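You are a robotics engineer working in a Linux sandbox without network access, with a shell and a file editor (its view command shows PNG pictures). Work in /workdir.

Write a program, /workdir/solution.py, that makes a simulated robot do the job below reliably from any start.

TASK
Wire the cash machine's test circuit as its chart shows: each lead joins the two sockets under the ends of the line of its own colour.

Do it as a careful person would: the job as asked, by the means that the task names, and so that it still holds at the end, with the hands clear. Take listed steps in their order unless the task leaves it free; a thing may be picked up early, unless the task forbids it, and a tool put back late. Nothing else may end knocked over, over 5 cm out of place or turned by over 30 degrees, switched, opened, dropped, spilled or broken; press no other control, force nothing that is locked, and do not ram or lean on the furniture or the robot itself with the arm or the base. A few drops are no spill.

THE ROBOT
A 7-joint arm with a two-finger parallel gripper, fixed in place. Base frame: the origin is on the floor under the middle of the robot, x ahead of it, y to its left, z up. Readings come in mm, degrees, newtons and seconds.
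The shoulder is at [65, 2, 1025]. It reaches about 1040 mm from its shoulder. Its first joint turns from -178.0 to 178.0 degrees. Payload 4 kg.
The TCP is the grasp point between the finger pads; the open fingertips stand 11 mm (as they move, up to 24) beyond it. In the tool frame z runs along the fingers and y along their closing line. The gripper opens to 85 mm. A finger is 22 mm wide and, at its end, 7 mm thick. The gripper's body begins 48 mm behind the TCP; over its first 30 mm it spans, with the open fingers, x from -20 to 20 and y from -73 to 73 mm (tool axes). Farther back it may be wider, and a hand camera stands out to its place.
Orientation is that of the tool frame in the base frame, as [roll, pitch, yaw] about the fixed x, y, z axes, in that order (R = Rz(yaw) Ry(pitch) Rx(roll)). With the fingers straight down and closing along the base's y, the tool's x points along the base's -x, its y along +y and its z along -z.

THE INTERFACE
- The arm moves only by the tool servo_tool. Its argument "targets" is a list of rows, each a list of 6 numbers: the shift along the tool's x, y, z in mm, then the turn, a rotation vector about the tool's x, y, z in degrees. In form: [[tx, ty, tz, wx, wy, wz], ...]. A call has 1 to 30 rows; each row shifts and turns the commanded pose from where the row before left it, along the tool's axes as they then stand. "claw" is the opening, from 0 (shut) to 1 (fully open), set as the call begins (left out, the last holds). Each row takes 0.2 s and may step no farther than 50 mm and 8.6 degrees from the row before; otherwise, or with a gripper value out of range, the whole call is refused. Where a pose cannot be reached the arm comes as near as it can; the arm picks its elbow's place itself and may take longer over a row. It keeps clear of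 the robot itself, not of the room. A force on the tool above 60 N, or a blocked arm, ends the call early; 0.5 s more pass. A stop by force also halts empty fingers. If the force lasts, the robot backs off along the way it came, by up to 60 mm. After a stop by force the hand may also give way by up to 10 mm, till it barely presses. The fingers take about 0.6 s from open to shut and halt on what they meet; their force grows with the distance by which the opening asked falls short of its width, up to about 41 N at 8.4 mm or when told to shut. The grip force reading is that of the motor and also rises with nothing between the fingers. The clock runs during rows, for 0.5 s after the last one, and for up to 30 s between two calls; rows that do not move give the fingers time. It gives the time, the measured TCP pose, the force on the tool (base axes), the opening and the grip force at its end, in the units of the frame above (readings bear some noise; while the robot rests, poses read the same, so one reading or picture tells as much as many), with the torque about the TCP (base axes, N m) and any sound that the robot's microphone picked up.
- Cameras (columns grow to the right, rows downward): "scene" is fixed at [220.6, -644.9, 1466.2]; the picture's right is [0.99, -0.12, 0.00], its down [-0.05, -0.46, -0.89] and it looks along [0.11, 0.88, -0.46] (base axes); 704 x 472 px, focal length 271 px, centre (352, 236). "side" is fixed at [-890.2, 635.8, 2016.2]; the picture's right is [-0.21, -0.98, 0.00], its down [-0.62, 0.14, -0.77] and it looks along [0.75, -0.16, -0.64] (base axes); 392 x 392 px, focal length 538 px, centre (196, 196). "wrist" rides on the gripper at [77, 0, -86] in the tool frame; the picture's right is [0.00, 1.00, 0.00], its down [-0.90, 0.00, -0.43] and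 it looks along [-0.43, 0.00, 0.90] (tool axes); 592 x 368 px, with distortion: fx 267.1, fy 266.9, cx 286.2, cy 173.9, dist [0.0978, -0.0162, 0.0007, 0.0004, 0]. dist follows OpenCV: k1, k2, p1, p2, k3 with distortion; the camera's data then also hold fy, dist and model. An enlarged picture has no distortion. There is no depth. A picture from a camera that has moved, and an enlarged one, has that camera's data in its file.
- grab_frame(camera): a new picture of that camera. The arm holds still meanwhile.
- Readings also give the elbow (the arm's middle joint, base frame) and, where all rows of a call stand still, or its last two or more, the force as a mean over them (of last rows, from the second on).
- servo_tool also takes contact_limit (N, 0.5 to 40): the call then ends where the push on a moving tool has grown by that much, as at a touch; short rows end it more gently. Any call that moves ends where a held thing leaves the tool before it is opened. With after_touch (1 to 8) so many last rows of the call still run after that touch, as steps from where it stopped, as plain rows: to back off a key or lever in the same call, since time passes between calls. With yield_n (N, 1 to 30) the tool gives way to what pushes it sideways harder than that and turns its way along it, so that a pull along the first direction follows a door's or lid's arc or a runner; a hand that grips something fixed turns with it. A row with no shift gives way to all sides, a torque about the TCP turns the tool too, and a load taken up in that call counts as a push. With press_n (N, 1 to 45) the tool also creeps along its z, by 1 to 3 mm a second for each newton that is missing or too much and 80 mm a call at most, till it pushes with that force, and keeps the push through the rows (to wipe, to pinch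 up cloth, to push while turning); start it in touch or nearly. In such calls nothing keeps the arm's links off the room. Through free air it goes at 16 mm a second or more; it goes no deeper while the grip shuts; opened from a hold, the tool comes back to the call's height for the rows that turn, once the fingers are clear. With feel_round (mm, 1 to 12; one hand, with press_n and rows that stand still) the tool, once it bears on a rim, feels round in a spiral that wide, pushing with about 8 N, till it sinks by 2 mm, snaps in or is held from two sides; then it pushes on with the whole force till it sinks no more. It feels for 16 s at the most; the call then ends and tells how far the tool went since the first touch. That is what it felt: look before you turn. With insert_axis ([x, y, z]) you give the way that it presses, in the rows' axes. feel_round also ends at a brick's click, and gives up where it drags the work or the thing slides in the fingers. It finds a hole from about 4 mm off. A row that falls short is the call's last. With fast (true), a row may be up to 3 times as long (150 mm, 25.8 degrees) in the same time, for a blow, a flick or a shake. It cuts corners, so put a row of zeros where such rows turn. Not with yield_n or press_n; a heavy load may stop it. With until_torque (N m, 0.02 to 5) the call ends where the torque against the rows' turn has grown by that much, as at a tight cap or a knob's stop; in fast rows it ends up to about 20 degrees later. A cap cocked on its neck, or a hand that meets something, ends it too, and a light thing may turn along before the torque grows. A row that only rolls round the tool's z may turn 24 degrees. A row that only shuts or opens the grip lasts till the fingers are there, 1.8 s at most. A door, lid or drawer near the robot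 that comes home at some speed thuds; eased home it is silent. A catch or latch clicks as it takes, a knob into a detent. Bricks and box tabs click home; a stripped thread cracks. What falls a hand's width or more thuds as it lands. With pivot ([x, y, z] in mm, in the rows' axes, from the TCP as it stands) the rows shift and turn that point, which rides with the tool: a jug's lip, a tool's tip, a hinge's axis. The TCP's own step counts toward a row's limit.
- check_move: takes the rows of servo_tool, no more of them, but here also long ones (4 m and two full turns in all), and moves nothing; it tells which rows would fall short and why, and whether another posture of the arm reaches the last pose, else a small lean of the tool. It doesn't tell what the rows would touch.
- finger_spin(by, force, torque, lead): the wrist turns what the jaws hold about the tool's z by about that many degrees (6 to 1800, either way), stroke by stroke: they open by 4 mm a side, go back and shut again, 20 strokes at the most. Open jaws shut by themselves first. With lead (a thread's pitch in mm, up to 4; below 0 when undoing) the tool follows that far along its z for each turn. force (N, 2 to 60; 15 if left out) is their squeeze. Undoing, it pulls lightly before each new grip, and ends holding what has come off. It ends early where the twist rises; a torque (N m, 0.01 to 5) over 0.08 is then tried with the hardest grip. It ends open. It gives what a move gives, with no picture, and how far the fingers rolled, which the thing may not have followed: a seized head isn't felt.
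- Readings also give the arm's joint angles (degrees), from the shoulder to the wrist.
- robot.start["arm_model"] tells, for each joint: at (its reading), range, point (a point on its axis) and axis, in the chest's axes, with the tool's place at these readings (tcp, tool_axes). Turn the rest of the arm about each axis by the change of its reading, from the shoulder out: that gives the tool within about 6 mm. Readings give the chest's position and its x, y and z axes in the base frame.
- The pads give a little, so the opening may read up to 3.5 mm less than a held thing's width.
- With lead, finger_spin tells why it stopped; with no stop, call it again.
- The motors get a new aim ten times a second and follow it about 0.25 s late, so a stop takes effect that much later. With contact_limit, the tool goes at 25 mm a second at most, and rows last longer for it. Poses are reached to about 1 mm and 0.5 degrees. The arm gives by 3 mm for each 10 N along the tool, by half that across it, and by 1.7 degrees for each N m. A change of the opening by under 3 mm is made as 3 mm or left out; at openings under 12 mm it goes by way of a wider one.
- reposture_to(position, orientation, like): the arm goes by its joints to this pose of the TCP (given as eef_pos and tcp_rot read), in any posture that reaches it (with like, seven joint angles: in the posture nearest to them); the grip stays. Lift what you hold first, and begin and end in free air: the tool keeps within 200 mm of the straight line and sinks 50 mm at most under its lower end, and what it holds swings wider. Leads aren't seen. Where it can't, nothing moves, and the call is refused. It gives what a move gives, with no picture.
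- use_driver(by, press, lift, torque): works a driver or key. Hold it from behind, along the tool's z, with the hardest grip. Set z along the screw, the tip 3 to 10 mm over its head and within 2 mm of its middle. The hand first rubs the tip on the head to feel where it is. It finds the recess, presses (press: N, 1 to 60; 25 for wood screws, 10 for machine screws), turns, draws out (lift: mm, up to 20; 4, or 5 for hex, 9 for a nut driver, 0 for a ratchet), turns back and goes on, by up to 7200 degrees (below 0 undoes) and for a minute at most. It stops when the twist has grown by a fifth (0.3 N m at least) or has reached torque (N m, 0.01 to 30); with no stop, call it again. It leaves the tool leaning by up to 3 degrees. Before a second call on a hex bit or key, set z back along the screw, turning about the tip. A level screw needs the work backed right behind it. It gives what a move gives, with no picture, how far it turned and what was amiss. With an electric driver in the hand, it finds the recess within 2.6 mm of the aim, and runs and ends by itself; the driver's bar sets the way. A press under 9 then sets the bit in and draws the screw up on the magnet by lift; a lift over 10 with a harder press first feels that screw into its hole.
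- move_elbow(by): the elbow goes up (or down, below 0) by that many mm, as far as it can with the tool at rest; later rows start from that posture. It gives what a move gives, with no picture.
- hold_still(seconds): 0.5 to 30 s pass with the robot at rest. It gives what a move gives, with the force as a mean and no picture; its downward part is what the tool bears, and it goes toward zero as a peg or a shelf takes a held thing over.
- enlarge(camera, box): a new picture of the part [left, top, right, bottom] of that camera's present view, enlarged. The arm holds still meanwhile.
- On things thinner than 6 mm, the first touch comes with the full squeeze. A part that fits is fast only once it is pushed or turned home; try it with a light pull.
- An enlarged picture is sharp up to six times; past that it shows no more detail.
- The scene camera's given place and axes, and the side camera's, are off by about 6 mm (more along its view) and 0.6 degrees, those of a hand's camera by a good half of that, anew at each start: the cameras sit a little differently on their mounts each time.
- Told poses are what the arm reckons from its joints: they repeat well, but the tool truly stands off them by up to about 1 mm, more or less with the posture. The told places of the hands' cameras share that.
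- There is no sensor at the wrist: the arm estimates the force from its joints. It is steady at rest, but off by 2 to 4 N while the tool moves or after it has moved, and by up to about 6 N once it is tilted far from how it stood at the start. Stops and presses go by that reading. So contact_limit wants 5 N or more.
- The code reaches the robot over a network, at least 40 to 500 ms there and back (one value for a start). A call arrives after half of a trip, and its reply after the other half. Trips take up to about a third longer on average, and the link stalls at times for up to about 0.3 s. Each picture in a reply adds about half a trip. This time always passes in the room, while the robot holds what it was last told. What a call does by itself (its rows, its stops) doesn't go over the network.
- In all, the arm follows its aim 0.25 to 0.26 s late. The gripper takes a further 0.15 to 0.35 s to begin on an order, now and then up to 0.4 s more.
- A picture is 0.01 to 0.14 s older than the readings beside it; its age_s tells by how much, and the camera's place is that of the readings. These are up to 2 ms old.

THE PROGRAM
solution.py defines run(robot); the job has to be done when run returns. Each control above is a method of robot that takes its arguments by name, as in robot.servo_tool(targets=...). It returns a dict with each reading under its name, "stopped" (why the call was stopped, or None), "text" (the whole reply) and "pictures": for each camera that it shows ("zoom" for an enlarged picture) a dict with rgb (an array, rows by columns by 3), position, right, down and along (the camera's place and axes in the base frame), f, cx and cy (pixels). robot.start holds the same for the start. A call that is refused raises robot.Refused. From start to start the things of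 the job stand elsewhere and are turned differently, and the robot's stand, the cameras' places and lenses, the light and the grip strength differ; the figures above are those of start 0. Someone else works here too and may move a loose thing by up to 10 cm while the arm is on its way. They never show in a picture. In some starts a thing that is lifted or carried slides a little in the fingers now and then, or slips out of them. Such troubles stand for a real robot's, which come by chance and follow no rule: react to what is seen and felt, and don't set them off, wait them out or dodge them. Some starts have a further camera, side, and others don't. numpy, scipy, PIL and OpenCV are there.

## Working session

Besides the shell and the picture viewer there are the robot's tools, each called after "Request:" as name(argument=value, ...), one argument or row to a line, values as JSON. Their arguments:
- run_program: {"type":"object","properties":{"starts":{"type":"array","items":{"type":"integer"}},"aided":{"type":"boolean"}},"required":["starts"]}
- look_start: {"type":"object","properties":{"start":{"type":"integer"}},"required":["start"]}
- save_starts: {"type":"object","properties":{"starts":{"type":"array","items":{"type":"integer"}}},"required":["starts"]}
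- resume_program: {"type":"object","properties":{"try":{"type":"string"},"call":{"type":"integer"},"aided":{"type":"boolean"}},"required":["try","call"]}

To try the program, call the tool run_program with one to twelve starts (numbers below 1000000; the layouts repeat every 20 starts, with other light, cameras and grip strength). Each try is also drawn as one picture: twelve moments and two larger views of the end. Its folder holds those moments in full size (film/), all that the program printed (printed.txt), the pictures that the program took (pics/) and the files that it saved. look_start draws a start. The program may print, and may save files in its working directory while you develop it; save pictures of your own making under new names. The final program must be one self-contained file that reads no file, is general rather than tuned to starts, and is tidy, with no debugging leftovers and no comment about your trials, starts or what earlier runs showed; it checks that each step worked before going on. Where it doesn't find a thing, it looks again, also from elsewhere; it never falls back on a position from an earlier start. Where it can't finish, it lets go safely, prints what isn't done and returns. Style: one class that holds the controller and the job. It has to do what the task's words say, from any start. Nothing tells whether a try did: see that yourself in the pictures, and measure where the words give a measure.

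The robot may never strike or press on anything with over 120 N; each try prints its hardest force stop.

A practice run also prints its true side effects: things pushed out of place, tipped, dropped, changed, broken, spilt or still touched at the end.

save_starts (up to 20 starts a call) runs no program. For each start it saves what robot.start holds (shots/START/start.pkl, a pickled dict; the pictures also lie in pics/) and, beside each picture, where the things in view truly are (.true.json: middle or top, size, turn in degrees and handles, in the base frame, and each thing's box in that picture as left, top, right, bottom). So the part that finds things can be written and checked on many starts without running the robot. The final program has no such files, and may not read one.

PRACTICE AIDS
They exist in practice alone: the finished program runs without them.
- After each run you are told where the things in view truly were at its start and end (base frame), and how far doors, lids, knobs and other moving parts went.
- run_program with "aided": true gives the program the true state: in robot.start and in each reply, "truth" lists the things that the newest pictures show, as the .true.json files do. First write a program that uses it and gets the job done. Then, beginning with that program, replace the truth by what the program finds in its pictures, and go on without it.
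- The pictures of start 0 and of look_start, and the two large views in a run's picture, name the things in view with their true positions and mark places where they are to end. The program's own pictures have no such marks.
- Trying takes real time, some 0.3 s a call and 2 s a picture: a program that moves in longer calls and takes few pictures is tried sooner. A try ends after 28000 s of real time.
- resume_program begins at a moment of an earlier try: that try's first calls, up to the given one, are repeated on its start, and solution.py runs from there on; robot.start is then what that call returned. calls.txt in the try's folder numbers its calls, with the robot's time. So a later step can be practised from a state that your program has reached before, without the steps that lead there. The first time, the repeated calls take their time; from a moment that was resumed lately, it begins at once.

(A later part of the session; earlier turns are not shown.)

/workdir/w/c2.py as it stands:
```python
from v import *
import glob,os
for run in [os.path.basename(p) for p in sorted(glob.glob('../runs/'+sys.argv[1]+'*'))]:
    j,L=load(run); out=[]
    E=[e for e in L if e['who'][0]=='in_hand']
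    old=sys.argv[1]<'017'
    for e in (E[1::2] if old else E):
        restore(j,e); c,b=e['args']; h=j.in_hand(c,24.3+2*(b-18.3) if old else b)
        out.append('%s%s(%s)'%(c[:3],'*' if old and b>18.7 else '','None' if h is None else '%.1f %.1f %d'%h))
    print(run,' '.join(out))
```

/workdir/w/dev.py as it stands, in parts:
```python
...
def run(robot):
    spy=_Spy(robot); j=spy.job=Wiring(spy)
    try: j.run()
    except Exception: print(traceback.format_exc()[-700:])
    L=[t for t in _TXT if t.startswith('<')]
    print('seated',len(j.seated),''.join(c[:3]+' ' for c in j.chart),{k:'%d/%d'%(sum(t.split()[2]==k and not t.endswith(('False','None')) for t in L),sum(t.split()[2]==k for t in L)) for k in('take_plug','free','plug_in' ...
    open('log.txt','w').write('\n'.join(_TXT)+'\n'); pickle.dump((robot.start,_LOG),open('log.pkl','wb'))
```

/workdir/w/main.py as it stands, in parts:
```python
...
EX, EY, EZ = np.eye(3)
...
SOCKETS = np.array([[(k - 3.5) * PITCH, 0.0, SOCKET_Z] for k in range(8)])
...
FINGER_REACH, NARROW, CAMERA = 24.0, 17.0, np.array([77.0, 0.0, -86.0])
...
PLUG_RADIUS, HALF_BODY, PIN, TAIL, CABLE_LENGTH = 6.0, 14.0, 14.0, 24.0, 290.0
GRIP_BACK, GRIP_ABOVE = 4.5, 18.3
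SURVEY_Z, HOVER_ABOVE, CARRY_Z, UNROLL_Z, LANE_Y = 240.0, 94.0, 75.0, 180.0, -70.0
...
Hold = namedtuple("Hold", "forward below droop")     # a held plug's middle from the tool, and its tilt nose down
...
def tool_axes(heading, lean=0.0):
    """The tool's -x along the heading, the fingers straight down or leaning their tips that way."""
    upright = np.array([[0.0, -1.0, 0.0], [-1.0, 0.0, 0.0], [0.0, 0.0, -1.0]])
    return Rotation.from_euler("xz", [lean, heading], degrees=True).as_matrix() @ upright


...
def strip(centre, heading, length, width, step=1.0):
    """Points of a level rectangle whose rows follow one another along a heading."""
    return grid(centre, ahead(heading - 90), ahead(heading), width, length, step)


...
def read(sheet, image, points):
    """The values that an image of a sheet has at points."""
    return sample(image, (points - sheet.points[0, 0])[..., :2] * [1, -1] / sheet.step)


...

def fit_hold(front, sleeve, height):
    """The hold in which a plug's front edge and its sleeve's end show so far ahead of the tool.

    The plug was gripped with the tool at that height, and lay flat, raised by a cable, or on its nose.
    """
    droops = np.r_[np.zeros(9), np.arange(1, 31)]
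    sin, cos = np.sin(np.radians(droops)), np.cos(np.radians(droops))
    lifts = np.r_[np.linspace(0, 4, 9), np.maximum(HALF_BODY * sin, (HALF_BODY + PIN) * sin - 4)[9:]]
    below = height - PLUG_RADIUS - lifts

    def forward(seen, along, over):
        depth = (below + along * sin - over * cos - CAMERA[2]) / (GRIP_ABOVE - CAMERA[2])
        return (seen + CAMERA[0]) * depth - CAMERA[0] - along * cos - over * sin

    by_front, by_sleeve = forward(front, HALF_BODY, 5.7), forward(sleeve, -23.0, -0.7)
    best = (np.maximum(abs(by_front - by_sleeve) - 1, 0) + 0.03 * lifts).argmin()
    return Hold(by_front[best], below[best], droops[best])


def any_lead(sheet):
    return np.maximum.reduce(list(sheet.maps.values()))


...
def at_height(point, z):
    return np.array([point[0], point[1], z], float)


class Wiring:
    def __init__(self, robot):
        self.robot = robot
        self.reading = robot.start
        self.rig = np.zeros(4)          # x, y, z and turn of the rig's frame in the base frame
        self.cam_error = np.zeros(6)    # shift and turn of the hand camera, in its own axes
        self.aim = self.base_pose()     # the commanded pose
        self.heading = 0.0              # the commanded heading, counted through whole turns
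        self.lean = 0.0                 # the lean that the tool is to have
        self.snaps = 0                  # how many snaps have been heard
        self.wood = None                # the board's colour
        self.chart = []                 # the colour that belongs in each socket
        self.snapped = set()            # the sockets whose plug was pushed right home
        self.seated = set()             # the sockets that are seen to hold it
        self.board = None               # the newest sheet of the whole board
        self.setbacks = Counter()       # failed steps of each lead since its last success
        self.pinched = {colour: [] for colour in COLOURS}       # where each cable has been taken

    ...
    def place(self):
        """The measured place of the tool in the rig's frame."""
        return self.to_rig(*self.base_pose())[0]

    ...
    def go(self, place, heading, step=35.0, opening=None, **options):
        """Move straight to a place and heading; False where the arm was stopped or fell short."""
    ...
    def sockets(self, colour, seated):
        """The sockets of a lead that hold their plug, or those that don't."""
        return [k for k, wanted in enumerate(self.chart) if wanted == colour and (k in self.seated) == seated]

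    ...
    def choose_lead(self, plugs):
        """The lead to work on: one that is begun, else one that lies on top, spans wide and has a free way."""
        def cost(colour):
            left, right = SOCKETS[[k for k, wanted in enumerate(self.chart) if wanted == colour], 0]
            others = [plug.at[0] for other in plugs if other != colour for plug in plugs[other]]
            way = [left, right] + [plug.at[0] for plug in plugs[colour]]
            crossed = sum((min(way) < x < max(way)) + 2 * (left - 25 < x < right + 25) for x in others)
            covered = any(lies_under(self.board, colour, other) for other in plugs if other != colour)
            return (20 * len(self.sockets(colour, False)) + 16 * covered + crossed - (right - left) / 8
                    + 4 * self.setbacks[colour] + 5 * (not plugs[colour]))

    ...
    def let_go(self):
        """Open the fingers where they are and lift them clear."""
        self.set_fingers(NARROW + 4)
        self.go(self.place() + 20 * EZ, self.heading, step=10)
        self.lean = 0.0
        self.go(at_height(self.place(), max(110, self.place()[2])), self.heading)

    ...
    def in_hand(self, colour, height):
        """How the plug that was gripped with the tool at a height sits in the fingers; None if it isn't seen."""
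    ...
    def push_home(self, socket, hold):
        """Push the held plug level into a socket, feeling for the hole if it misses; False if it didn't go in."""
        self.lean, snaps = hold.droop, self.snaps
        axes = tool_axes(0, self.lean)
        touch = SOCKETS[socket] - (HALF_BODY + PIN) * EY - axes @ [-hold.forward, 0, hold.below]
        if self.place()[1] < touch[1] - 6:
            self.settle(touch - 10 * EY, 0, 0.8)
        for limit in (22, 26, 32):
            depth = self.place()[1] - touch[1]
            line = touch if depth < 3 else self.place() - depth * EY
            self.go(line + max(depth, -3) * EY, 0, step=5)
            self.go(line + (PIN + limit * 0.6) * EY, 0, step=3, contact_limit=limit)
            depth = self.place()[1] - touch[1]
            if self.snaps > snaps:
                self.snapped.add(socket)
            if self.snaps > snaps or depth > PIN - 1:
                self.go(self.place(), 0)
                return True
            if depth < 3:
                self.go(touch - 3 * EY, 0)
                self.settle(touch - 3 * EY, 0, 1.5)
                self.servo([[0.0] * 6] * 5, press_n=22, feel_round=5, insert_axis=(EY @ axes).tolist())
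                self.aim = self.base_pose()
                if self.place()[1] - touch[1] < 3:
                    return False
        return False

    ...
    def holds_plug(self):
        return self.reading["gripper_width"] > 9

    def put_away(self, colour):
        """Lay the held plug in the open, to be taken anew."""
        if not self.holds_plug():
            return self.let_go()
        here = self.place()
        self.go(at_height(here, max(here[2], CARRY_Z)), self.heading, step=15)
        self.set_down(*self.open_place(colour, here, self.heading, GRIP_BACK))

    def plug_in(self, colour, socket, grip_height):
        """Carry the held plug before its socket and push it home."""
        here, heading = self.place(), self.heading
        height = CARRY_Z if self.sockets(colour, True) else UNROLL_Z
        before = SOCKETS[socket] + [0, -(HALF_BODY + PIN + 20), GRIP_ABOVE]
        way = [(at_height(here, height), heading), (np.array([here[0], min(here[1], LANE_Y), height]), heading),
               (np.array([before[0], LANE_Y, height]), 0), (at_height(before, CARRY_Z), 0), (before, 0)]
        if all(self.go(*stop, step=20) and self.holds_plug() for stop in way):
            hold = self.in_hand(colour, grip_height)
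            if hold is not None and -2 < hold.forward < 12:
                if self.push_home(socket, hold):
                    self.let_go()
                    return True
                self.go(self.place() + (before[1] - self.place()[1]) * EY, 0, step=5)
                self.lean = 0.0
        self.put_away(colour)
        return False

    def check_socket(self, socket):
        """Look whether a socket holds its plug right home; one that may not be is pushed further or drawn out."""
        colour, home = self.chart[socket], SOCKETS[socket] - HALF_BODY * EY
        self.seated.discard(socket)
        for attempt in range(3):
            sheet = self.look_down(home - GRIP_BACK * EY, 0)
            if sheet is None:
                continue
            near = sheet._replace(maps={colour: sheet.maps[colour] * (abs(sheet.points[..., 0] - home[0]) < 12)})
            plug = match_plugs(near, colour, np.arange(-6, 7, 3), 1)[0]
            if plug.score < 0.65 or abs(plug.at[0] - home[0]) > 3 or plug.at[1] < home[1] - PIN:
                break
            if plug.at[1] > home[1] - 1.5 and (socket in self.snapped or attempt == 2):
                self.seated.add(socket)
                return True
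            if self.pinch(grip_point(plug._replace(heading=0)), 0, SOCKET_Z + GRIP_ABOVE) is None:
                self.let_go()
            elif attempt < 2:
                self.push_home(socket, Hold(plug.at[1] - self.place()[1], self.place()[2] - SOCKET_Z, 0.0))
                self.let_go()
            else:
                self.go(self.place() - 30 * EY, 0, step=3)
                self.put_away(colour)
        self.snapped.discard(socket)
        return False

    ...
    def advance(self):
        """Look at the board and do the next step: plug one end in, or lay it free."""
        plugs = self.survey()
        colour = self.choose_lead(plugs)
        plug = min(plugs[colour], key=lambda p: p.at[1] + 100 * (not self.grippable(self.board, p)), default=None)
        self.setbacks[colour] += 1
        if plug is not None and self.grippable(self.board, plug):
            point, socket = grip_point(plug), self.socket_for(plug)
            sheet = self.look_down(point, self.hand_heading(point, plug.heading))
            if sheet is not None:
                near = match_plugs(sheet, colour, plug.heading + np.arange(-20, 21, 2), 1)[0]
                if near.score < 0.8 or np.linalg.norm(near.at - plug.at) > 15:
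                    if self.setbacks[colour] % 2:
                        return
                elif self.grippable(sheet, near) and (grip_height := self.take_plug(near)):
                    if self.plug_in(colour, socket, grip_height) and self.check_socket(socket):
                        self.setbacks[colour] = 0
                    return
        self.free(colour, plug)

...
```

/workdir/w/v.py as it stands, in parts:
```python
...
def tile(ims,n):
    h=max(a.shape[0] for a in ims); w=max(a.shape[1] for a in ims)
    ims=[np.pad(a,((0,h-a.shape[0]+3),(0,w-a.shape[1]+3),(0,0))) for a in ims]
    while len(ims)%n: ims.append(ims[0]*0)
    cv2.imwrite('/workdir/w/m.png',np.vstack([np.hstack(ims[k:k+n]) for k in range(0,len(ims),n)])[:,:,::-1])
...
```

```bash
cd /workdir && ls runs/017_start10/pics | head -5; ls runs/017_start10/pics | wc -l; grep -n "^[<>]\|match" runs/017_start10/log.txt | sed -n '48,125p' | cut -c1-200; cat w/b7.py
```

```text
000_scene.json
000_scene.png
000_side.json
000_side.png
000_wrist.json
174
169:  match black1.17(-126.2,-76.4,6)h68 clutter 0.32
176:< #163 pinch [[-122.0, -78.0, 6.0] 68.0 24.3] = 12.5
177:< #163 take_plug [black1.17(-126.2,-76.4,6)h68] = 28.5
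178:> plug_in [black 3 28.5]
184:< #169 in_hand [black 28.5] = hold(1.6 22.5 0)
185:> push_home [3 hold(1.6 22.5 0)]
192:< #175 push_home [3 hold(1.6 22.5 0)] = True
197:< #179 plug_in [black 3 28.5] = True
198:> check_socket [3]
201:  match black1.15(-23.9,-13.0,30)h0 clutter 0.00
202:< #182 check_socket [3] = True
207:< #189 survey [] = {[red1.33(151.1,-30.4,6)h70 red1.29(137.9,-77.0,6)h70] [blue1.24(255.3,-27.9,6)h70 blue1.23(269.2,18.1,6)h70]}
208:< #189 choose_lead  = red
211:  match red1.36(134.7,-75.5,6)h70 clutter 0.00
217:< #197 pinch [[138.9, -77.1, 6.0] 70.0 24.3] = 12.0
218:< #197 take_plug [red1.36(134.7,-75.5,6)h70] = 24.4
219:> plug_in [red 0 24.4]
225:< #203 in_hand [red 24.4] = hold(4.2 14.4 0)
226:> push_home [0 hold(4.2 14.4 0)]
234:< #210 push_home [0 hold(4.2 14.4 0)] = False
237:< #212 open_place [red [-168.9, -48.3, 43.1] 0 4.5] = [[-170.0, -75.0, 6.0] 0]
238:> set_down [[-170.0, -75.0, 6.0] 0]
245:< #218 set_down [[-170.0, -75.0, 6.0] 0] = None
246:< #218 put_away [red] = None
247:< #218 plug_in [red 0 24.4] = False
252:< #225 survey [] = {[red1.22(-168.6,-71.8,6)h20 red1.17(103.6,-107.3,6)h-70] [blue1.24(255.2,-28.0,6)h70 blue1.23(268.7,18.0,6)h70]}
253:< #225 choose_lead  = blue
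256:  match blue1.30(253.4,-27.8,6)h74 clutter 0.01
262:< #233 pinch [[257.7, -29.0, 6.0] 74.0 24.3] = 12.0
263:< #233 take_plug [blue1.30(253.4,-27.8,6)h74] = 24.3
264:> plug_in [blue 5 24.3]
270:< #239 in_hand [blue 24.3] = hold(4.1 18.3 0)
271:> push_home [5 hold(4.1 18.3 0)]
276:< #243 push_home [5 hold(4.1 18.3 0)] = True
281:< #247 plug_in [blue 5 24.3] = True
282:> check_socket [5]
285:  match blue1.26(71.9,-13.8,30)h0 clutter 0.00
286:< #250 check_socket [5] = True
292:< #258 survey [] = {[red1.23(-168.1,-72.1,6)h20 red1.08(104.3,-106.7,6)h-80] [blue1.26(213.7,-20.6,6)h-30]}
293:< #258 choose_lead  = blue
294:> free [blue blue1.26(213.7,-20.6,6)h-30]
301:< #265 pinch [[193.7, -54.1, 2.0] -30 24.3] = 2.8
302:< #265 take_cable [blue [194.2, -54.3, 6.0] -30] = True
303:< #265 open_place [blue [194.2, -54.3, 6.0] -30 39.0] = [[180.0, -105.0, 6.0] -30]
306:> set_down [[180.0, -105.0, 6.0] -30]
313:< #273 set_down [[180.0, -105.0, 6.0] -30] = None
314:< #273 free [blue blue1.26(213.7,-20.6,6)h-30] = True
319:< #280 survey [] = {[red1.23(-168.0,-72.0,6)h20 red1.08(103.0,-107.4,6)h-80] [blue1.24(199.5,-72.4,6)h-30]}
320:< #280 choose_lead  = blue
323:  match blue1.30(200.8,-70.8,6)h-30 clutter 0.00
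329:< #288 pinch [[198.6, -74.7, 6.0] -30.0 24.3] = 12.0
330:< #288 take_plug [blue1.30(200.8,-70.8,6)h-30] = 24.4
331:> plug_in [blue 7 24.4]
337:< #294 in_hand [blue 24.4] = hold(3.4 18.4 0)
338:> push_home [7 hold(3.4 18.4 0)]
345:< #300 push_home [7 hold(3.4 18.4 0)] = True
350:< #304 plug_in [blue 7 24.4] = True
351:> check_socket [7]
354:  match blue1.29(168.3,-13.5,30)h0 clutter 0.00
355:< #307 check_socket [7] = True
361:< #315 survey [] = {[red1.23(-168.0,-72.1,6)h20 red1.09(102.9,-107.6,6)h-80]}
362:< #315 choose_lead  = red
365:  match red1.27(103.6,-107.2,6)h-74 clutter 0.31
372:< #324 pinch [[99.3, -108.5, 6.0] -74.0 24.3] = 12.5
373:< #324 take_plug [red1.27(103.6,-107.2,6)h-74] = 28.0
374:> plug_in [red 2 28.0]
380:< #330 in_hand [red 28.0] = hold(3.0 20.0 0)
381:> push_home [2 hold(3.0 20.0 0)]
389:< #337 push_home [2 hold(3.0 20.0 0)] = False
392:< #339 open_place [red [-72.7, -48.8, 43.3] 0 4.5] = [[-60.0, -75.0, 6.0] 0]
393:> set_down [[-60.0, -75.0, 6.0] 0]
400:< #345 set_down [[-60.0, -75.0, 6.0] 0] = None
401:< #345 put_away [red] = None
402:< #345 plug_in [red 2 28.0] = False
407:< #352 survey [] = {[red1.32(-59.0,-77.2,6)h0 red1.16(-156.7,-72.5,6)h20]}
408:< #352 choose_lead  = red
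411:  match red1.36(-59.1,-76.2,6)h0 clutter 0.00
416:< #359 pinch [[-59.1, -80.7, 6.0] 0.0 24.3] = 12.0
from v import *
ims=[]
for a in sys.argv[1:]:
    run,*ns=a.split(':'); j,L=load(run)
    for e in L:
        if str(e['n']) in ns:
            im=cv2.resize(e['pic']['rgb'][::-1,::-1],(474,294),interpolation=cv2.INTER_AREA); cv2.putText(im,'%s #%d %s'%(run[4:],e['n'],e.get('out') and round(e['out'],1)),(5,18),0,.55,(0,255,0),2); ims.append(im)
tile(ims,4)
```

```bash
cd /workdir && ls runs/017_start10/pics | grep png | tr '\n' ' ' | cut -c1-900; echo; grep -n "enlarge" runs/017_start10/calls.txt | awk '{print $1}' | head -3;  cat > w/c3.py <<'E'
# raw pics by call number: c3.py run:n:n ...
import sys,cv2,numpy as np,glob
from v import tile
ims=[]
for a in sys.argv[1:]:
    run,*ns=a.split(':')
    calls=[l for l in open(f'/workdir/runs/{run}/calls.txt')]
    E=[int(l.split()[0].strip('.:')) for l in calls if 'enlarge' in l]
    P=sorted(p for p in glob.glob(f'/workdir/runs/{run}/pics/*zoom*.png'))
    for n in ns:
        im=cv2.imread(P[E.index(int(n))])[::-1,::-1,::-1]; im=cv2.resize(im,(518,322),interpolation=cv2.INTER_AREA); cv2.putText(im,'%s #%s'%(run[4:],n),(5,18),0,.55,(0,255,0),2); ims.append(im)
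tile(ims,3)
E
sed -n 200,204p runs/017_start10/calls.txt | cut -c1-150; cd w; python3 c3.py 017_start10:192:203:318:330 017_start15:58:69
```

```text
000_scene.png 000_side.png 000_wrist.png 005_zoom.png 009_zoom.png 011_zoom.png 014_zoom.png 017_zoom.png 021_zoom.png 023_zoom.png 026_zoom.png 036_zoom.png 041_zoom.png 045_zoom.png 050_zoom.png 055_zoom.png 059_zoom.png 061_zoom.png 064_zoom.png 066_zoom.png 070_zoom.png 084_zoom.png 097_zoom.png 100_zoom.png 103_zoom.png 105_zoom.png 109_zoom.png 120_zoom.png 138_zoom.png 142_zoom.png 144_zoom.png 146_zoom.png 150_zoom.png 161_zoom.png 174_zoom.png 178_zoom.png 180_zoom.png 182_zoom.png 186_zoom.png 199_zoom.png 213_zoom.png 216_zoom.png 218_zoom.png 221_zoom.png 224_zoom.png 236_zoom.png 256_zoom.png 258_zoom.png 260_zoom.png 263_zoom.png 275_zoom.png 287_zoom.png 290_zoom.png 292_zoom.png 295_zoom.png 299_zoom.png 315_zoom.png 317_zoom.png 319_zoom.png 322_zoom.png 334_zoom.png 347_zoom.png 351_zoom.png 354_zoom.png 356_zoom.png 359_zoom.png 372_zoom.png 391_zoom.png 393_zoom.png 3

4:4
7:7
9:9
200 304.3 s servo_tool
201 306.3 s servo_tool
202 307.5 s servo_tool
203 307.6 s enlarge
204 308.6 s servo_tool
```

View /workdir/w/m.png

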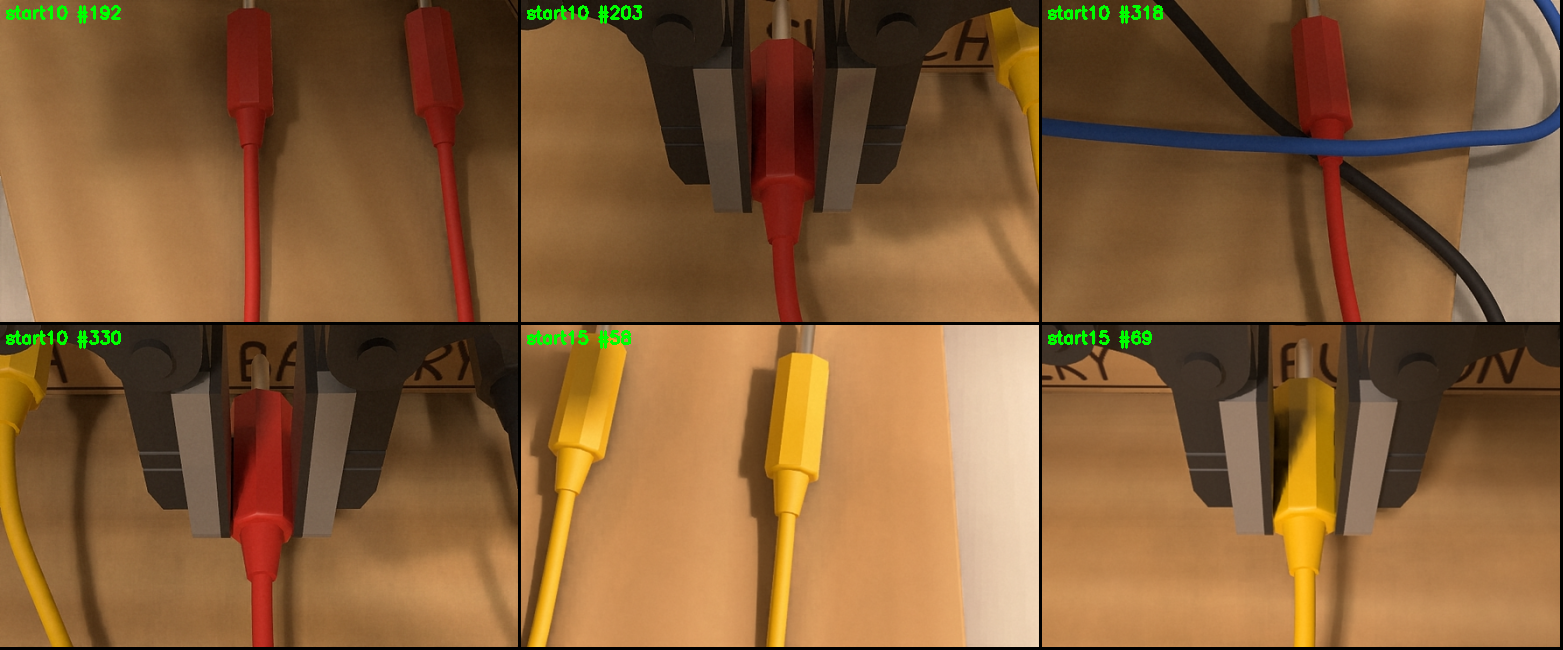

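```bash
cd /workdir && python3 - <<'E'
import glob,re,ast,numpy as np
for f in sorted(glob.glob('runs/01[5-7]*/log.txt')):
    out=[];inp=False
    for l in open(f):
        if l.startswith('> push_home'): inp=True
        if 'push_home' in l and l.startswith('<'): inp=False
        m=re.search(r'#(\d+).* p(\[.*?\]).* F(\[.*?\])',l)
        if m and not inp:
            F=np.array(ast.literal_eval(m[3]))
            if np.linalg.norm(F)>7.5: out.append('#%s z%.0f %s'%(m[1],ast.literal_eval(m[2])[2],F.round().astype(int).tolist()))
    if out: print(f[5:-8],' '.join(out[:8]))
E
```

```text
015_start0 #249 z69 [-3, -1, -29]
016_start2 #300 z176 [-2, 3, -8] #301 z176 [-2, 3, -7]
016_start4 #279 z69 [5, 6, -4]
017_start10 #325 z173 [5, 13, -22] #326 z173 [4, 15, -21]
```

```bash
cd /workdir/w && cat > ed.py <<'E'
s=open('/workdir/w/main.py').read()
def rep(a,b,n=1):
    global s
    assert s.count(a)==n,(s.count(a),a)
    s=s.replace(a,b)
def between(a,b,new):
    global s
    i=s.index(a); k=s.index(b,i); s=s[:i]+new+s[k:]
def save(): open('/workdir/w/main.py','w').write(s); open('/workdir/solution.py','w').write(s+open('/workdir/w/dev.py').read())
E
python3 - <<'E'
from ed import *
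between('def fit_hold','def any_lead','''def fit_hold(front, sleeve, height):
    """The hold in which a plug's front edge and its sleeve's end show so far ahead of the tool.

    It was gripped with the tool at that height over the ground, on which it then lay flat or with its nose.
    """
    droops = np.arange(-15, 31)
    sin, cos = np.sin(np.radians(droops)), np.cos(np.radians(droops))
    below = height - PLUG_RADIUS - np.maximum.reduce([0 * sin, HALF_BODY * sin, (HALF_BODY + PIN) * sin - 4])

    def forward(seen, along, over):
        depth = (below + along * sin - over * cos - CAMERA[2]) / (GRIP_ABOVE - CAMERA[2])
        return (seen + CAMERA[0]) * depth - CAMERA[0] - along * cos - over * sin

    by_front, by_sleeve = forward(front, HALF_BODY, 5.7), forward(sleeve, -23.0, -0.7)
    best = (np.maximum(abs(by_front - by_sleeve) - 0.9, 0) + 0.01 * abs(droops)).argmin()
    return Hold(by_front[best], below[best], droops[best])


''')
rep('''        self.lean, snaps = hold.droop, self.snaps
        axes = tool_axes(0, self.lean)
        touch = SOCKETS[socket] - (HALF_BODY + PIN) * EY - axes @ [-hold.forward, 0, hold.below]
''','''        self.lean, snaps = max(hold.droop, -5.0), self.snaps
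        axes = tool_axes(0, self.lean)
        tip = axes @ [-hold.forward, 0, hold.below] - (HALF_BODY + PIN) * tool_axes(0, self.lean - hold.droop)[:, 0]
        touch = SOCKETS[socket] - tip
''')
between('    def plug_in','    def check_socket','''    def carry(self, goal, height):
        """Lift the held plug so high and take it along the lane to a goal; False if it is lost or its lead catches."""
        here, heading = self.place(), self.heading
        way = [(at_height(here, height), heading), (np.array([here[0], min(here[1], LANE_Y), height]), heading),
               (np.array([goal[0], LANE_Y, height]), 0), (at_height(goal, CARRY_Z), 0), (goal, 0)]
        return all(self.holds_plug() and self.go(*stop, step=10, contact_limit=12) for stop in way)

    def plug_in(self, colour, socket, grip_height):
        """Carry the held plug before its socket and push it home; a lead's first plug goes high, to unroll it."""
        before = SOCKETS[socket] + [0, -(HALF_BODY + PIN + 20), GRIP_ABOVE]
        heights = (CARRY_Z if self.sockets(colour, True) else UNROLL_Z, CARRY_Z)
        if any(self.carry(before, height) for height in heights) and self.holds_plug():
            hold = self.in_hand(colour, grip_height)
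            if hold is not None and -2 < hold.forward < 12:
                if self.push_home(socket, hold):
                    self.let_go()
                    return True
                self.go(self.place() + (before[1] - self.place()[1]) * EY, 0, step=5)
                self.lean = 0.0
        self.put_away(colour)
        return False

''')
rep('''        self.go(at_height(here, max(here[2], CARRY_Z)), self.heading, step=15)
''','''        self.go(at_height(here, CARRY_Z), self.heading, step=10, contact_limit=12)
''')
rep('''        self.setbacks = Counter() ''','''        self.lead = None                # the colour of the lead that was handled last
        self.setbacks = Counter() ''')
rep('''+ 4 * self.setbacks[colour] + 5 * (not plugs[colour]))''','''+ 4 * self.setbacks[colour] + 5 * (not plugs[colour]) - 14 * (colour == self.lead))''')
rep('''        colour = self.choose_lead(plugs)''','''        colour = self.lead = self.choose_lead(plugs)''')
save()
E
python3 c2.py 016; cd ..; python3 -c "import solution"
```

```text
016_start0 yel*(3.5 19.1 0) yel(1.4 18.6 0) bla(5.9 18.6 0) bla*(2.8 22.5 0) blu(-0.3 18.9 0) blu(1.6 18.5 0) red(1.0 18.8 0) red(4.7 18.9 0)
016_start2 yel(1.9 18.0 0) yel(1.9 18.2 0) bla(4.4 18.6 0) bla*(0.8 21.8 0) blu*(1.4 21.6 0) blu(2.3 18.2 0) red(1.8 18.7 0) red*(1.7 18.0 16) red(0.4 18.2 0)
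016_start3 yel(0.6 18.3 -1) yel(1.3 19.0 0) bla(0.7 18.7 0) bla*(2.0 21.8 0) blu*(1.4 21.8 0) blu*(1.0 20.2 6) red(1.4 18.6 -3) red(0.3 18.3 0)
016_start4 bla*(3.3 21.3 0) bla(2.2 18.5 0) yel*(3.2 19.5 0) yel(1.6 18.3 0) red(3.6 18.6 0) red(2.4 18.4 -1) blu*(1.6 23.5 0) blu(2.9 18.4 0) blu(1.1 14.6 15) blu(0.9 13.6 19) blu(-0.5 13.3 19) blu(-0.7 13.3 19) blu(-0.8 12.9 20) blu(0.2 13.3 19) blu(-1.5 13.4 20) blu(0.6 13.3 19) blu(0.1 13.8 18) blu(0.4 15.0 16)
016_start6 bla*(0.6 22.0 0) bla*(2.6 19.1 0) yel*(1.5 19.2 0) yel(1.4 18.4 0) red(1.5 18.4 0) red(3.1 18.4 0) blu*(1.0 19.5 0) blu(1.4 18.4 0)
016_start8 yel(2.1 18.6 0) yel(2.3 18.6 0) bla(1.9 18.6 0) bla*(2.9 21.5 0) red(1.3 18.9 0) red*(0.8 22.4 0) blu(1.8 18.7 0) blu(1.4 18.6 0)
```

Request:
run_program(
  starts=[1,5,7,9,12,14,16,17,18,19],
)

```text
start 1: the program ran to its end; ended at 604 s after 358 calls; force stops 0; side effects: none; picture: runs/018_start1/film.png
truly, at the start (base frame, mm): red lead middle [530.0, 45.0, 758.0]; red plug middle [480.0, 134.0, 762.0], turned 15.0 degrees; red plug middle [527.0, 147.0, 762.0], turned 15.0 degrees; yellow lead middle [174.0, 486.0, 758.0]; yellow plug middle [208.0, 390.0, 762.0], turned 33.0 degrees; yellow plug middle [248.0, 416.0, 762.0], turned 33.0 degrees; black lead middle [194.0, 558.0, 758.0]; black plug middle [255.0, 477.0, 762.0], turned 50.0 degrees; black plug middle [285.0, 513.0, 762.0], turned 50.0 degrees; blue lead middle [684.0, 24.0, 758.0]; blue plug middle [624.0, 106.0, 762.0], turned 22.0 degrees; blue plug middle [668.0, 124.0, 762.0], turned 22.0 degrees
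truly, at the end (base frame, mm): red lead middle [289.0, 316.0, 768.0]; red plug middle [322.0, 418.0, 786.0], turned -44.0 degrees; red plug middle [390.0, 350.0, 786.0], turned -48.0 degrees; yellow lead middle [344.0, 268.0, 768.0]; yellow plug middle [458.0, 282.0, 786.0], turned 136.0 degrees; yellow plug middle [356.0, 384.0, 786.0], turned 138.0 degrees; black lead middle [408.0, 202.0, 769.0]; black plug middle [526.0, 214.0, 786.0], turned 136.0 degrees; black plug middle [424.0, 316.0, 786.0], turned 136.0 degrees; blue lead middle [457.0, 147.0, 768.0]; blue plug middle [491.0, 248.0, 786.0], turned -43.0 degrees; blue plug middle [560.0, 180.0, 786.0], turned -37.0 degrees
Done: all eight plugs are in their sockets.
seated 8 red yel red bla yel blu bla blu  {'take_plug': '8/8', 'free': '1/1', 'plug_in': '8/8', 'push_home': '8/8', 'check_socket': '16/16'} snapped 8 feel 0 cpu 12

start 5: the program ran to its end; ended at 614 s after 352 calls; force stops 0; side effects: none; picture: runs/018_start5/film.png
truly, at the start (base frame, mm): red lead middle [499.0, 91.0, 758.0]; red plug middle [437.0, 172.0, 762.0], turned 23.0 degrees; red plug middle [482.0, 191.0, 762.0], turned 23.0 degrees; yellow lead middle [199.0, 429.0, 758.0]; yellow plug middle [254.0, 343.0, 762.0], turned 46.0 degrees; yellow plug middle [287.0, 378.0, 762.0], turned 46.0 degrees; black lead middle [153.0, 563.0, 758.0]; black plug middle [214.0, 481.0, 762.0], turned 50.0 degrees; black plug middle [245.0, 518.0, 762.0], turned 50.0 degrees; blue lead middle [612.0, 59.0, 758.0]; blue plug middle [567.0, 150.0, 762.0], turned 13.0 degrees; blue plug middle [614.0, 160.0, 762.0], turned 13.0 degrees
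truly, at the end (base frame, mm): red lead middle [254.0, 351.0, 768.0]; red plug middle [287.0, 453.0, 786.0], turned -43.0 degrees; red plug middle [355.0, 386.0, 786.0], turned -43.0 degrees; yellow lead middle [308.0, 303.0, 768.0]; yellow plug middle [422.0, 318.0, 786.0], turned 136.0 degrees; yellow plug middle [321.0, 419.0, 786.0], turned 138.0 degrees; black lead middle [373.0, 238.0, 769.0]; black plug middle [490.0, 250.0, 786.0], turned 135.0 degrees; black plug middle [389.0, 352.0, 786.0], turned 137.0 degrees; blue lead middle [422.0, 183.0, 768.0]; blue plug middle [456.0, 284.0, 786.0], turned -44.0 degrees; blue plug middle [524.0, 216.0, 786.0], turned -39.0 degrees
Done: all eight plugs are in their sockets.
seated 8 red yel red bla yel blu bla blu  {'take_plug': '8/8', 'free': '1/1', 'plug_in': '8/8', 'push_home': '8/8', 'check_socket': '16/16'} snapped 8 feel 0 cpu 12

start 7: the program ran to its end; ended at 1168 s after 707 calls; force stops 0; side effects: none; picture: runs/018_start7/film.png
truly, at the start (base frame, mm): red lead middle [697.0, 128.0, 758.0]; red plug middle [614.0, 187.0, 762.0], turned 41.0 degrees; red plug middle [650.0, 219.0, 762.0], turned 41.0 degrees; yellow lead middle [337.0, 487.0, 758.0]; yellow plug middle [395.0, 403.0, 762.0], turned 48.0 degrees; yellow plug middle [427.0, 439.0, 762.0], turned 49.0 degrees; black lead middle [256.0, 510.0, 760.0]; black plug middle [353.0, 472.0, 763.0], turned 77.0 degrees; black plug middle [356.0, 520.0, 763.0], turned 75.0 degrees; blue lead middle [758.0, 47.0, 759.0]; blue plug middle [674.0, 105.0, 762.0], turned 42.0 degrees; blue plug middle [710.0, 135.0, 763.0], turned 38.0 degrees
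truly, at the end (base frame, mm): red lead middle [440.0, 357.0, 782.0]; red plug middle [428.0, 453.0, 786.0], turned 135.0 degrees; red plug middle [496.0, 386.0, 786.0], turned -45.0 degrees; yellow lead middle [457.0, 370.0, 774.0]; yellow plug middle [564.0, 318.0, 786.0], turned 134.0 degrees; yellow plug middle [462.0, 419.0, 786.0], turned 136.0 degrees; black lead middle [519.0, 298.0, 776.0]; black plug middle [632.0, 250.0, 786.0], turned 135.0 degrees; black plug middle [529.0, 351.0, 786.0], turned 137.0 degrees; blue lead middle [563.0, 183.0, 770.0]; blue plug middle [598.0, 284.0, 786.0], turned -46.0 degrees; blue plug middle [665.0, 215.0, 786.0], turned 135.0 degrees
Done: all eight plugs are in their sockets.
seated 8 red yel red bla yel blu bla blu  {'take_plug': '14/17', 'free': '5/5', 'plug_in': '9/14', 'push_home': '10/13', 'check_socket': '16/17'} snapped 8 feel 2 cpu 21

start 9: the program ran to its end; ended at 599 s after 390 calls; force stops 0; side effects: none; picture: runs/018_start9/film.png
truly, at the start (base frame, mm): red lead middle [631.0, 131.0, 758.0]; red plug middle [540.0, 170.0, 762.0], turned 52.0 degrees; red plug middle [566.0, 211.0, 762.0], turned 51.0 degrees; yellow lead middle [273.0, 516.0, 758.0]; yellow plug middle [286.0, 414.0, 762.0], turned 20.0 degrees; yellow plug middle [330.0, 433.0, 762.0], turned 21.0 degrees; black lead middle [213.0, 566.0, 760.0]; black plug middle [282.0, 489.0, 763.0], turned 54.0 degrees; black plug middle [311.0, 535.0, 762.0], turned 56.0 degrees; blue lead middle [667.0, 51.0, 760.0]; blue plug middle [572.0, 103.0, 762.0], turned 51.0 degrees; blue plug middle [620.0, 137.0, 762.0], turned 45.0 degrees
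truly, at the end (base frame, mm): red lead middle [325.0, 351.0, 769.0]; red plug middle [357.0, 453.0, 786.0], turned -44.0 degrees; red plug middle [425.0, 385.0, 786.0], turned 139.0 degrees; yellow lead middle [377.0, 303.0, 770.0]; yellow plug middle [493.0, 318.0, 786.0], turned 136.0 degrees; yellow plug middle [391.0, 419.0, 786.0], turned 137.0 degrees; black lead middle [445.0, 236.0, 769.0]; black plug middle [561.0, 250.0, 786.0], turned 136.0 degrees; black plug middle [459.0, 352.0, 786.0], turned 137.0 degrees; blue lead middle [489.0, 187.0, 771.0]; blue plug middle [527.0, 284.0, 786.0], turned -43.0 degrees; blue plug middle [595.0, 216.0, 786.0], turned -43.0 degrees
Done: all eight plugs are in their sockets.
seated 8 red yel red bla yel blu bla blu  {'take_plug': '8/9', 'free': '2/2', 'plug_in': '8/8', 'push_home': '8/8', 'check_socket': '16/16'} snapped 8 feel 0 cpu 13

start 12: the program ran to its end; ended at 635 s after 379 calls; force stops 0; side effects: none; picture: runs/018_start12/film.png
truly, at the start (base frame, mm): red lead middle [643.0, -69.0, 758.0]; red plug middle [551.0, -23.0, 762.0], turned 50.0 degrees; red plug middle [583.0, 13.0, 762.0], turned 50.0 degrees; yellow lead middle [236.0, 410.0, 758.0]; yellow plug middle [280.0, 318.0, 762.0], turned 39.0 degrees; yellow plug middle [317.0, 349.0, 762.0], turned 39.0 degrees; black lead middle [209.0, 488.0, 760.0]; black plug middle [253.0, 398.0, 762.0], turned 39.0 degrees; black plug middle [291.0, 427.0, 762.0], turned 40.0 degrees; blue lead middle [732.0, -26.0, 758.0]; blue plug middle [638.0, 14.0, 762.0], turned 54.0 degrees; blue plug middle [667.0, 52.0, 762.0], turned 54.0 degrees
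truly, at the end (base frame, mm): red lead middle [288.0, 246.0, 769.0]; red plug middle [322.0, 347.0, 786.0], turned -45.0 degrees; red plug middle [390.0, 280.0, 786.0], turned -42.0 degrees; yellow lead middle [342.0, 198.0, 770.0]; yellow plug middle [458.0, 212.0, 786.0], turned 136.0 degrees; yellow plug middle [356.0, 313.0, 786.0], turned 136.0 degrees; black lead middle [408.0, 132.0, 768.0]; black plug middle [526.0, 144.0, 786.0], turned 136.0 degrees; black plug middle [424.0, 246.0, 786.0], turned 136.0 degrees; blue lead middle [458.0, 76.0, 769.0]; blue plug middle [492.0, 178.0, 786.0], turned -44.0 degrees; blue plug middle [560.0, 110.0, 786.0], turned -41.0 degrees
Done: all eight plugs are in their sockets.
seated 8 red yel red bla yel blu bla blu  {'take_plug': '8/8', 'free': '2/2', 'plug_in': '8/8', 'push_home': '8/8', 'check_socket': '16/16'} snapped 8 feel 0 cpu 13

start 14: the program ran to its end; ended at 619 s after 386 calls; force stops 0; side effects: none; picture: runs/018_start14/film.png
truly, at the start (base frame, mm): red lead middle [670.0, 79.0, 758.0]; red plug middle [583.0, 132.0, 762.0], turned 45.0 degrees; red plug middle [617.0, 166.0, 762.0], turned 45.0 degrees; yellow lead middle [322.0, 447.0, 758.0]; yellow plug middle [346.0, 360.0, 762.0], turned 11.0 degrees; yellow plug middle [393.0, 370.0, 762.0], turned 11.0 degrees; black lead middle [300.0, 566.0, 758.0]; black plug middle [330.0, 469.0, 762.0], turned 31.0 degrees; black plug middle [372.0, 493.0, 762.0], turned 31.0 degrees; blue lead middle [768.0, 50.0, 758.0]; blue plug middle [690.0, 115.0, 762.0], turned 37.0 degrees; blue plug middle [728.0, 143.0, 762.0], turned 37.0 degrees
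truly, at the end (base frame, mm): red lead middle [360.0, 316.0, 768.0]; red plug middle [393.0, 418.0, 786.0], turned -44.0 degrees; red plug middle [461.0, 350.0, 786.0], turned -44.0 degrees; yellow lead middle [425.0, 261.0, 769.0]; yellow plug middle [529.0, 282.0, 786.0], turned 135.0 degrees; yellow plug middle [427.0, 384.0, 786.0], turned 137.0 degrees; black lead middle [479.0, 201.0, 769.0]; black plug middle [596.0, 215.0, 786.0], turned 136.0 degrees; black plug middle [495.0, 316.0, 786.0], turned 136.0 degrees; blue lead middle [529.0, 147.0, 769.0]; blue plug middle [563.0, 248.0, 786.0], turned -44.0 degrees; blue plug middle [630.0, 181.0, 786.0], turned -44.0 degrees
Done: all eight plugs are in their sockets.
seated 8 red yel red bla yel blu bla blu  {'take_plug': '9/9', 'free': '1/1', 'plug_in': '8/9', 'push_home': '8/8', 'check_socket': '16/16'} snapped 8 feel 0 cpu 13

start 16: the program ran to its end; ended at 626 s after 382 calls; force stops 0; side effects: none; picture: runs/018_start16/film.png
truly, at the start (base frame, mm): red lead middle [603.0, 108.0, 758.0]; red plug middle [540.0, 189.0, 762.0], turned 24.0 degrees; red plug middle [584.0, 208.0, 762.0], turned 24.0 degrees; yellow lead middle [239.0, 425.0, 758.0]; yellow plug middle [322.0, 367.0, 762.0], turned 69.0 degrees; yellow plug middle [340.0, 412.0, 762.0], turned 69.0 degrees; black lead middle [254.0, 588.0, 758.0]; black plug middle [275.0, 489.0, 762.0], turned 25.0 degrees; black plug middle [318.0, 509.0, 762.0], turned 25.0 degrees; blue lead middle [728.0, 79.0, 758.0]; blue plug middle [646.0, 139.0, 762.0], turned 40.0 degrees; blue plug middle [683.0, 170.0, 762.0], turned 40.0 degrees
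truly, at the end (base frame, mm): red lead middle [325.0, 351.0, 768.0]; red plug middle [357.0, 453.0, 786.0], turned -44.0 degrees; red plug middle [425.0, 386.0, 786.0], turned -39.0 degrees; yellow lead middle [379.0, 303.0, 768.0]; yellow plug middle [493.0, 318.0, 786.0], turned 136.0 degrees; yellow plug middle [391.0, 419.0, 786.0], turned 137.0 degrees; black lead middle [444.0, 237.0, 769.0]; black plug middle [561.0, 250.0, 786.0], turned 136.0 degrees; black plug middle [459.0, 352.0, 786.0], turned 137.0 degrees; blue lead middle [493.0, 182.0, 768.0]; blue plug middle [527.0, 284.0, 786.0], turned -43.0 degrees; blue plug middle [595.0, 216.0, 786.0], turned -38.0 degrees
Done: all eight plugs are in their sockets.
seated 8 red yel red bla yel blu bla blu  {'take_plug': '8/8', 'free': '2/2', 'plug_in': '8/8', 'push_home': '8/8', 'check_socket': '16/16'} snapped 8 feel 0 cpu 13

start 17: the program ran to its end; ended at 598 s after 374 calls; force stops 0; side effects: none; picture: runs/018_start17/film.png
truly, at the start (base frame, mm): red lead middle [580.0, -15.0, 758.0]; red plug middle [494.0, 39.0, 762.0], turned 44.0 degrees; red plug middle [529.0, 73.0, 762.0], turned 44.0 degrees; yellow lead middle [73.0, 460.0, 758.0]; yellow plug middle [143.0, 387.0, 762.0], turned 57.0 degrees; yellow plug middle [169.0, 427.0, 762.0], turned 57.0 degrees; black lead middle [226.0, 386.0, 758.0]; black plug middle [297.0, 310.0, 762.0], turned 81.0 degrees; black plug middle [305.0, 357.0, 762.0], turned 81.0 degrees; blue lead middle [691.0, 30.0, 758.0]; blue plug middle [598.0, 71.0, 762.0], turned 52.0 degrees; blue plug middle [627.0, 109.0, 762.0], turned 52.0 degrees
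truly, at the end (base frame, mm): red lead middle [253.0, 281.0, 769.0]; red plug middle [287.0, 383.0, 786.0], turned -43.0 degrees; red plug middle [355.0, 315.0, 786.0], turned -46.0 degrees; yellow lead middle [306.0, 233.0, 770.0]; yellow plug middle [422.0, 247.0, 786.0], turned 136.0 degrees; yellow plug middle [321.0, 349.0, 786.0], turned 137.0 degrees; black lead middle [366.0, 179.0, 769.0]; black plug middle [490.0, 179.0, 786.0], turned 136.0 degrees; black plug middle [389.0, 281.0, 786.0], turned 136.0 degrees; blue lead middle [422.0, 112.0, 768.0]; blue plug middle [456.0, 213.0, 786.0], turned -44.0 degrees; blue plug middle [524.0, 145.0, 786.0], turned -41.0 degrees
Done: all eight plugs are in their sockets.
seated 8 red yel red bla yel blu bla blu  {'take_plug': '8/8', 'free': '2/2', 'plug_in': '8/8', 'push_home': '8/8', 'check_socket': '16/16'} snapped 8 feel 0 cpu 13

start 18: the program ran to its end; ended at 627 s after 397 calls; force stops 0; side effects: none; picture: runs/018_start18/film.png
truly, at the start (base frame, mm): red lead middle [641.0, 78.0, 758.0]; red plug middle [600.0, 171.0, 762.0], turned 10.0 degrees; red plug middle [647.0, 179.0, 762.0], turned 10.0 degrees; yellow lead middle [360.0, 381.0, 758.0]; yellow plug middle [431.0, 308.0, 762.0], turned 58.0 degrees; yellow plug middle [456.0, 349.0, 762.0], turned 58.0 degrees; black lead middle [349.0, 513.0, 758.0]; black plug middle [384.0, 418.0, 762.0], turned 34.0 degrees; black plug middle [424.0, 444.0, 762.0], turned 34.0 degrees; blue lead middle [797.0, 44.0, 758.0]; blue plug middle [734.0, 124.0, 762.0], turned 24.0 degrees; blue plug middle [778.0, 144.0, 762.0], turned 24.0 degrees
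truly, at the end (base frame, mm): red lead middle [431.0, 316.0, 768.0]; red plug middle [463.0, 418.0, 786.0], turned -43.0 degrees; red plug middle [531.0, 350.0, 786.0], turned -46.0 degrees; yellow lead middle [485.0, 268.0, 768.0]; yellow plug middle [599.0, 282.0, 786.0], turned 136.0 degrees; yellow plug middle [497.0, 384.0, 786.0], turned 138.0 degrees; black lead middle [550.0, 202.0, 769.0]; black plug middle [667.0, 215.0, 786.0], turned 136.0 degrees; black plug middle [565.0, 316.0, 786.0], turned 136.0 degrees; blue lead middle [599.0, 147.0, 768.0]; blue plug middle [633.0, 248.0, 786.0], turned -44.0 degrees; blue plug middle [701.0, 181.0, 786.0], turned -39.0 degrees
Done: all eight plugs are in their sockets.
seated 8 red yel red bla yel blu bla blu  {'take_plug': '8/9', 'free': '2/2', 'plug_in': '8/8', 'push_home': '8/8', 'check_socket': '16/16'} snapped 8 feel 0 cpu 13

start 19: the program ran to its end; ended at 563 s after 350 calls; force stops 0; side effects: none; picture: runs/018_start19/film.png
truly, at the start (base frame, mm): red lead middle [757.0, 15.0, 758.0]; red plug middle [674.0, 73.0, 762.0], turned 41.0 degrees; red plug middle [710.0, 105.0, 762.0], turned 41.0 degrees; yellow lead middle [340.0, 517.0, 758.0]; yellow plug middle [356.0, 417.0, 762.0], turned 23.0 degrees; yellow plug middle [400.0, 435.0, 762.0], turned 21.0 degrees; black lead middle [310.0, 585.0, 760.0]; black plug middle [364.0, 501.0, 762.0], turned 42.0 degrees; black plug middle [390.0, 525.0, 762.0], turned 41.0 degrees; blue lead middle [721.0, 123.0, 758.0]; blue plug middle [619.0, 121.0, 762.0], turned 46.0 degrees; blue plug middle [653.0, 155.0, 762.0], turned 46.0 degrees
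truly, at the end (base frame, mm): red lead middle [394.0, 352.0, 769.0]; red plug middle [428.0, 453.0, 786.0], turned -43.0 degrees; red plug middle [496.0, 386.0, 786.0], turned 139.0 degrees; yellow lead middle [448.0, 303.0, 770.0]; yellow plug middle [564.0, 318.0, 786.0], turned 136.0 degrees; yellow plug middle [462.0, 419.0, 786.0], turned 137.0 degrees; black lead middle [515.0, 237.0, 768.0]; black plug middle [632.0, 250.0, 786.0], turned 136.0 degrees; black plug middle [530.0, 352.0, 786.0], turned 137.0 degrees; blue lead middle [592.0, 170.0, 772.0]; blue plug middle [598.0, 284.0, 786.0], turned -43.0 degrees; blue plug middle [666.0, 216.0, 786.0], turned -43.0 degrees
Done: all eight plugs are in their sockets.
seated 8 red yel red bla yel blu bla blu  {'take_plug': '8/8', 'free': '1/1', 'plug_in': '8/8', 'push_home': '8/8', 'check_socket': '16/16'} snapped 8 feel 0 cpu 12
```

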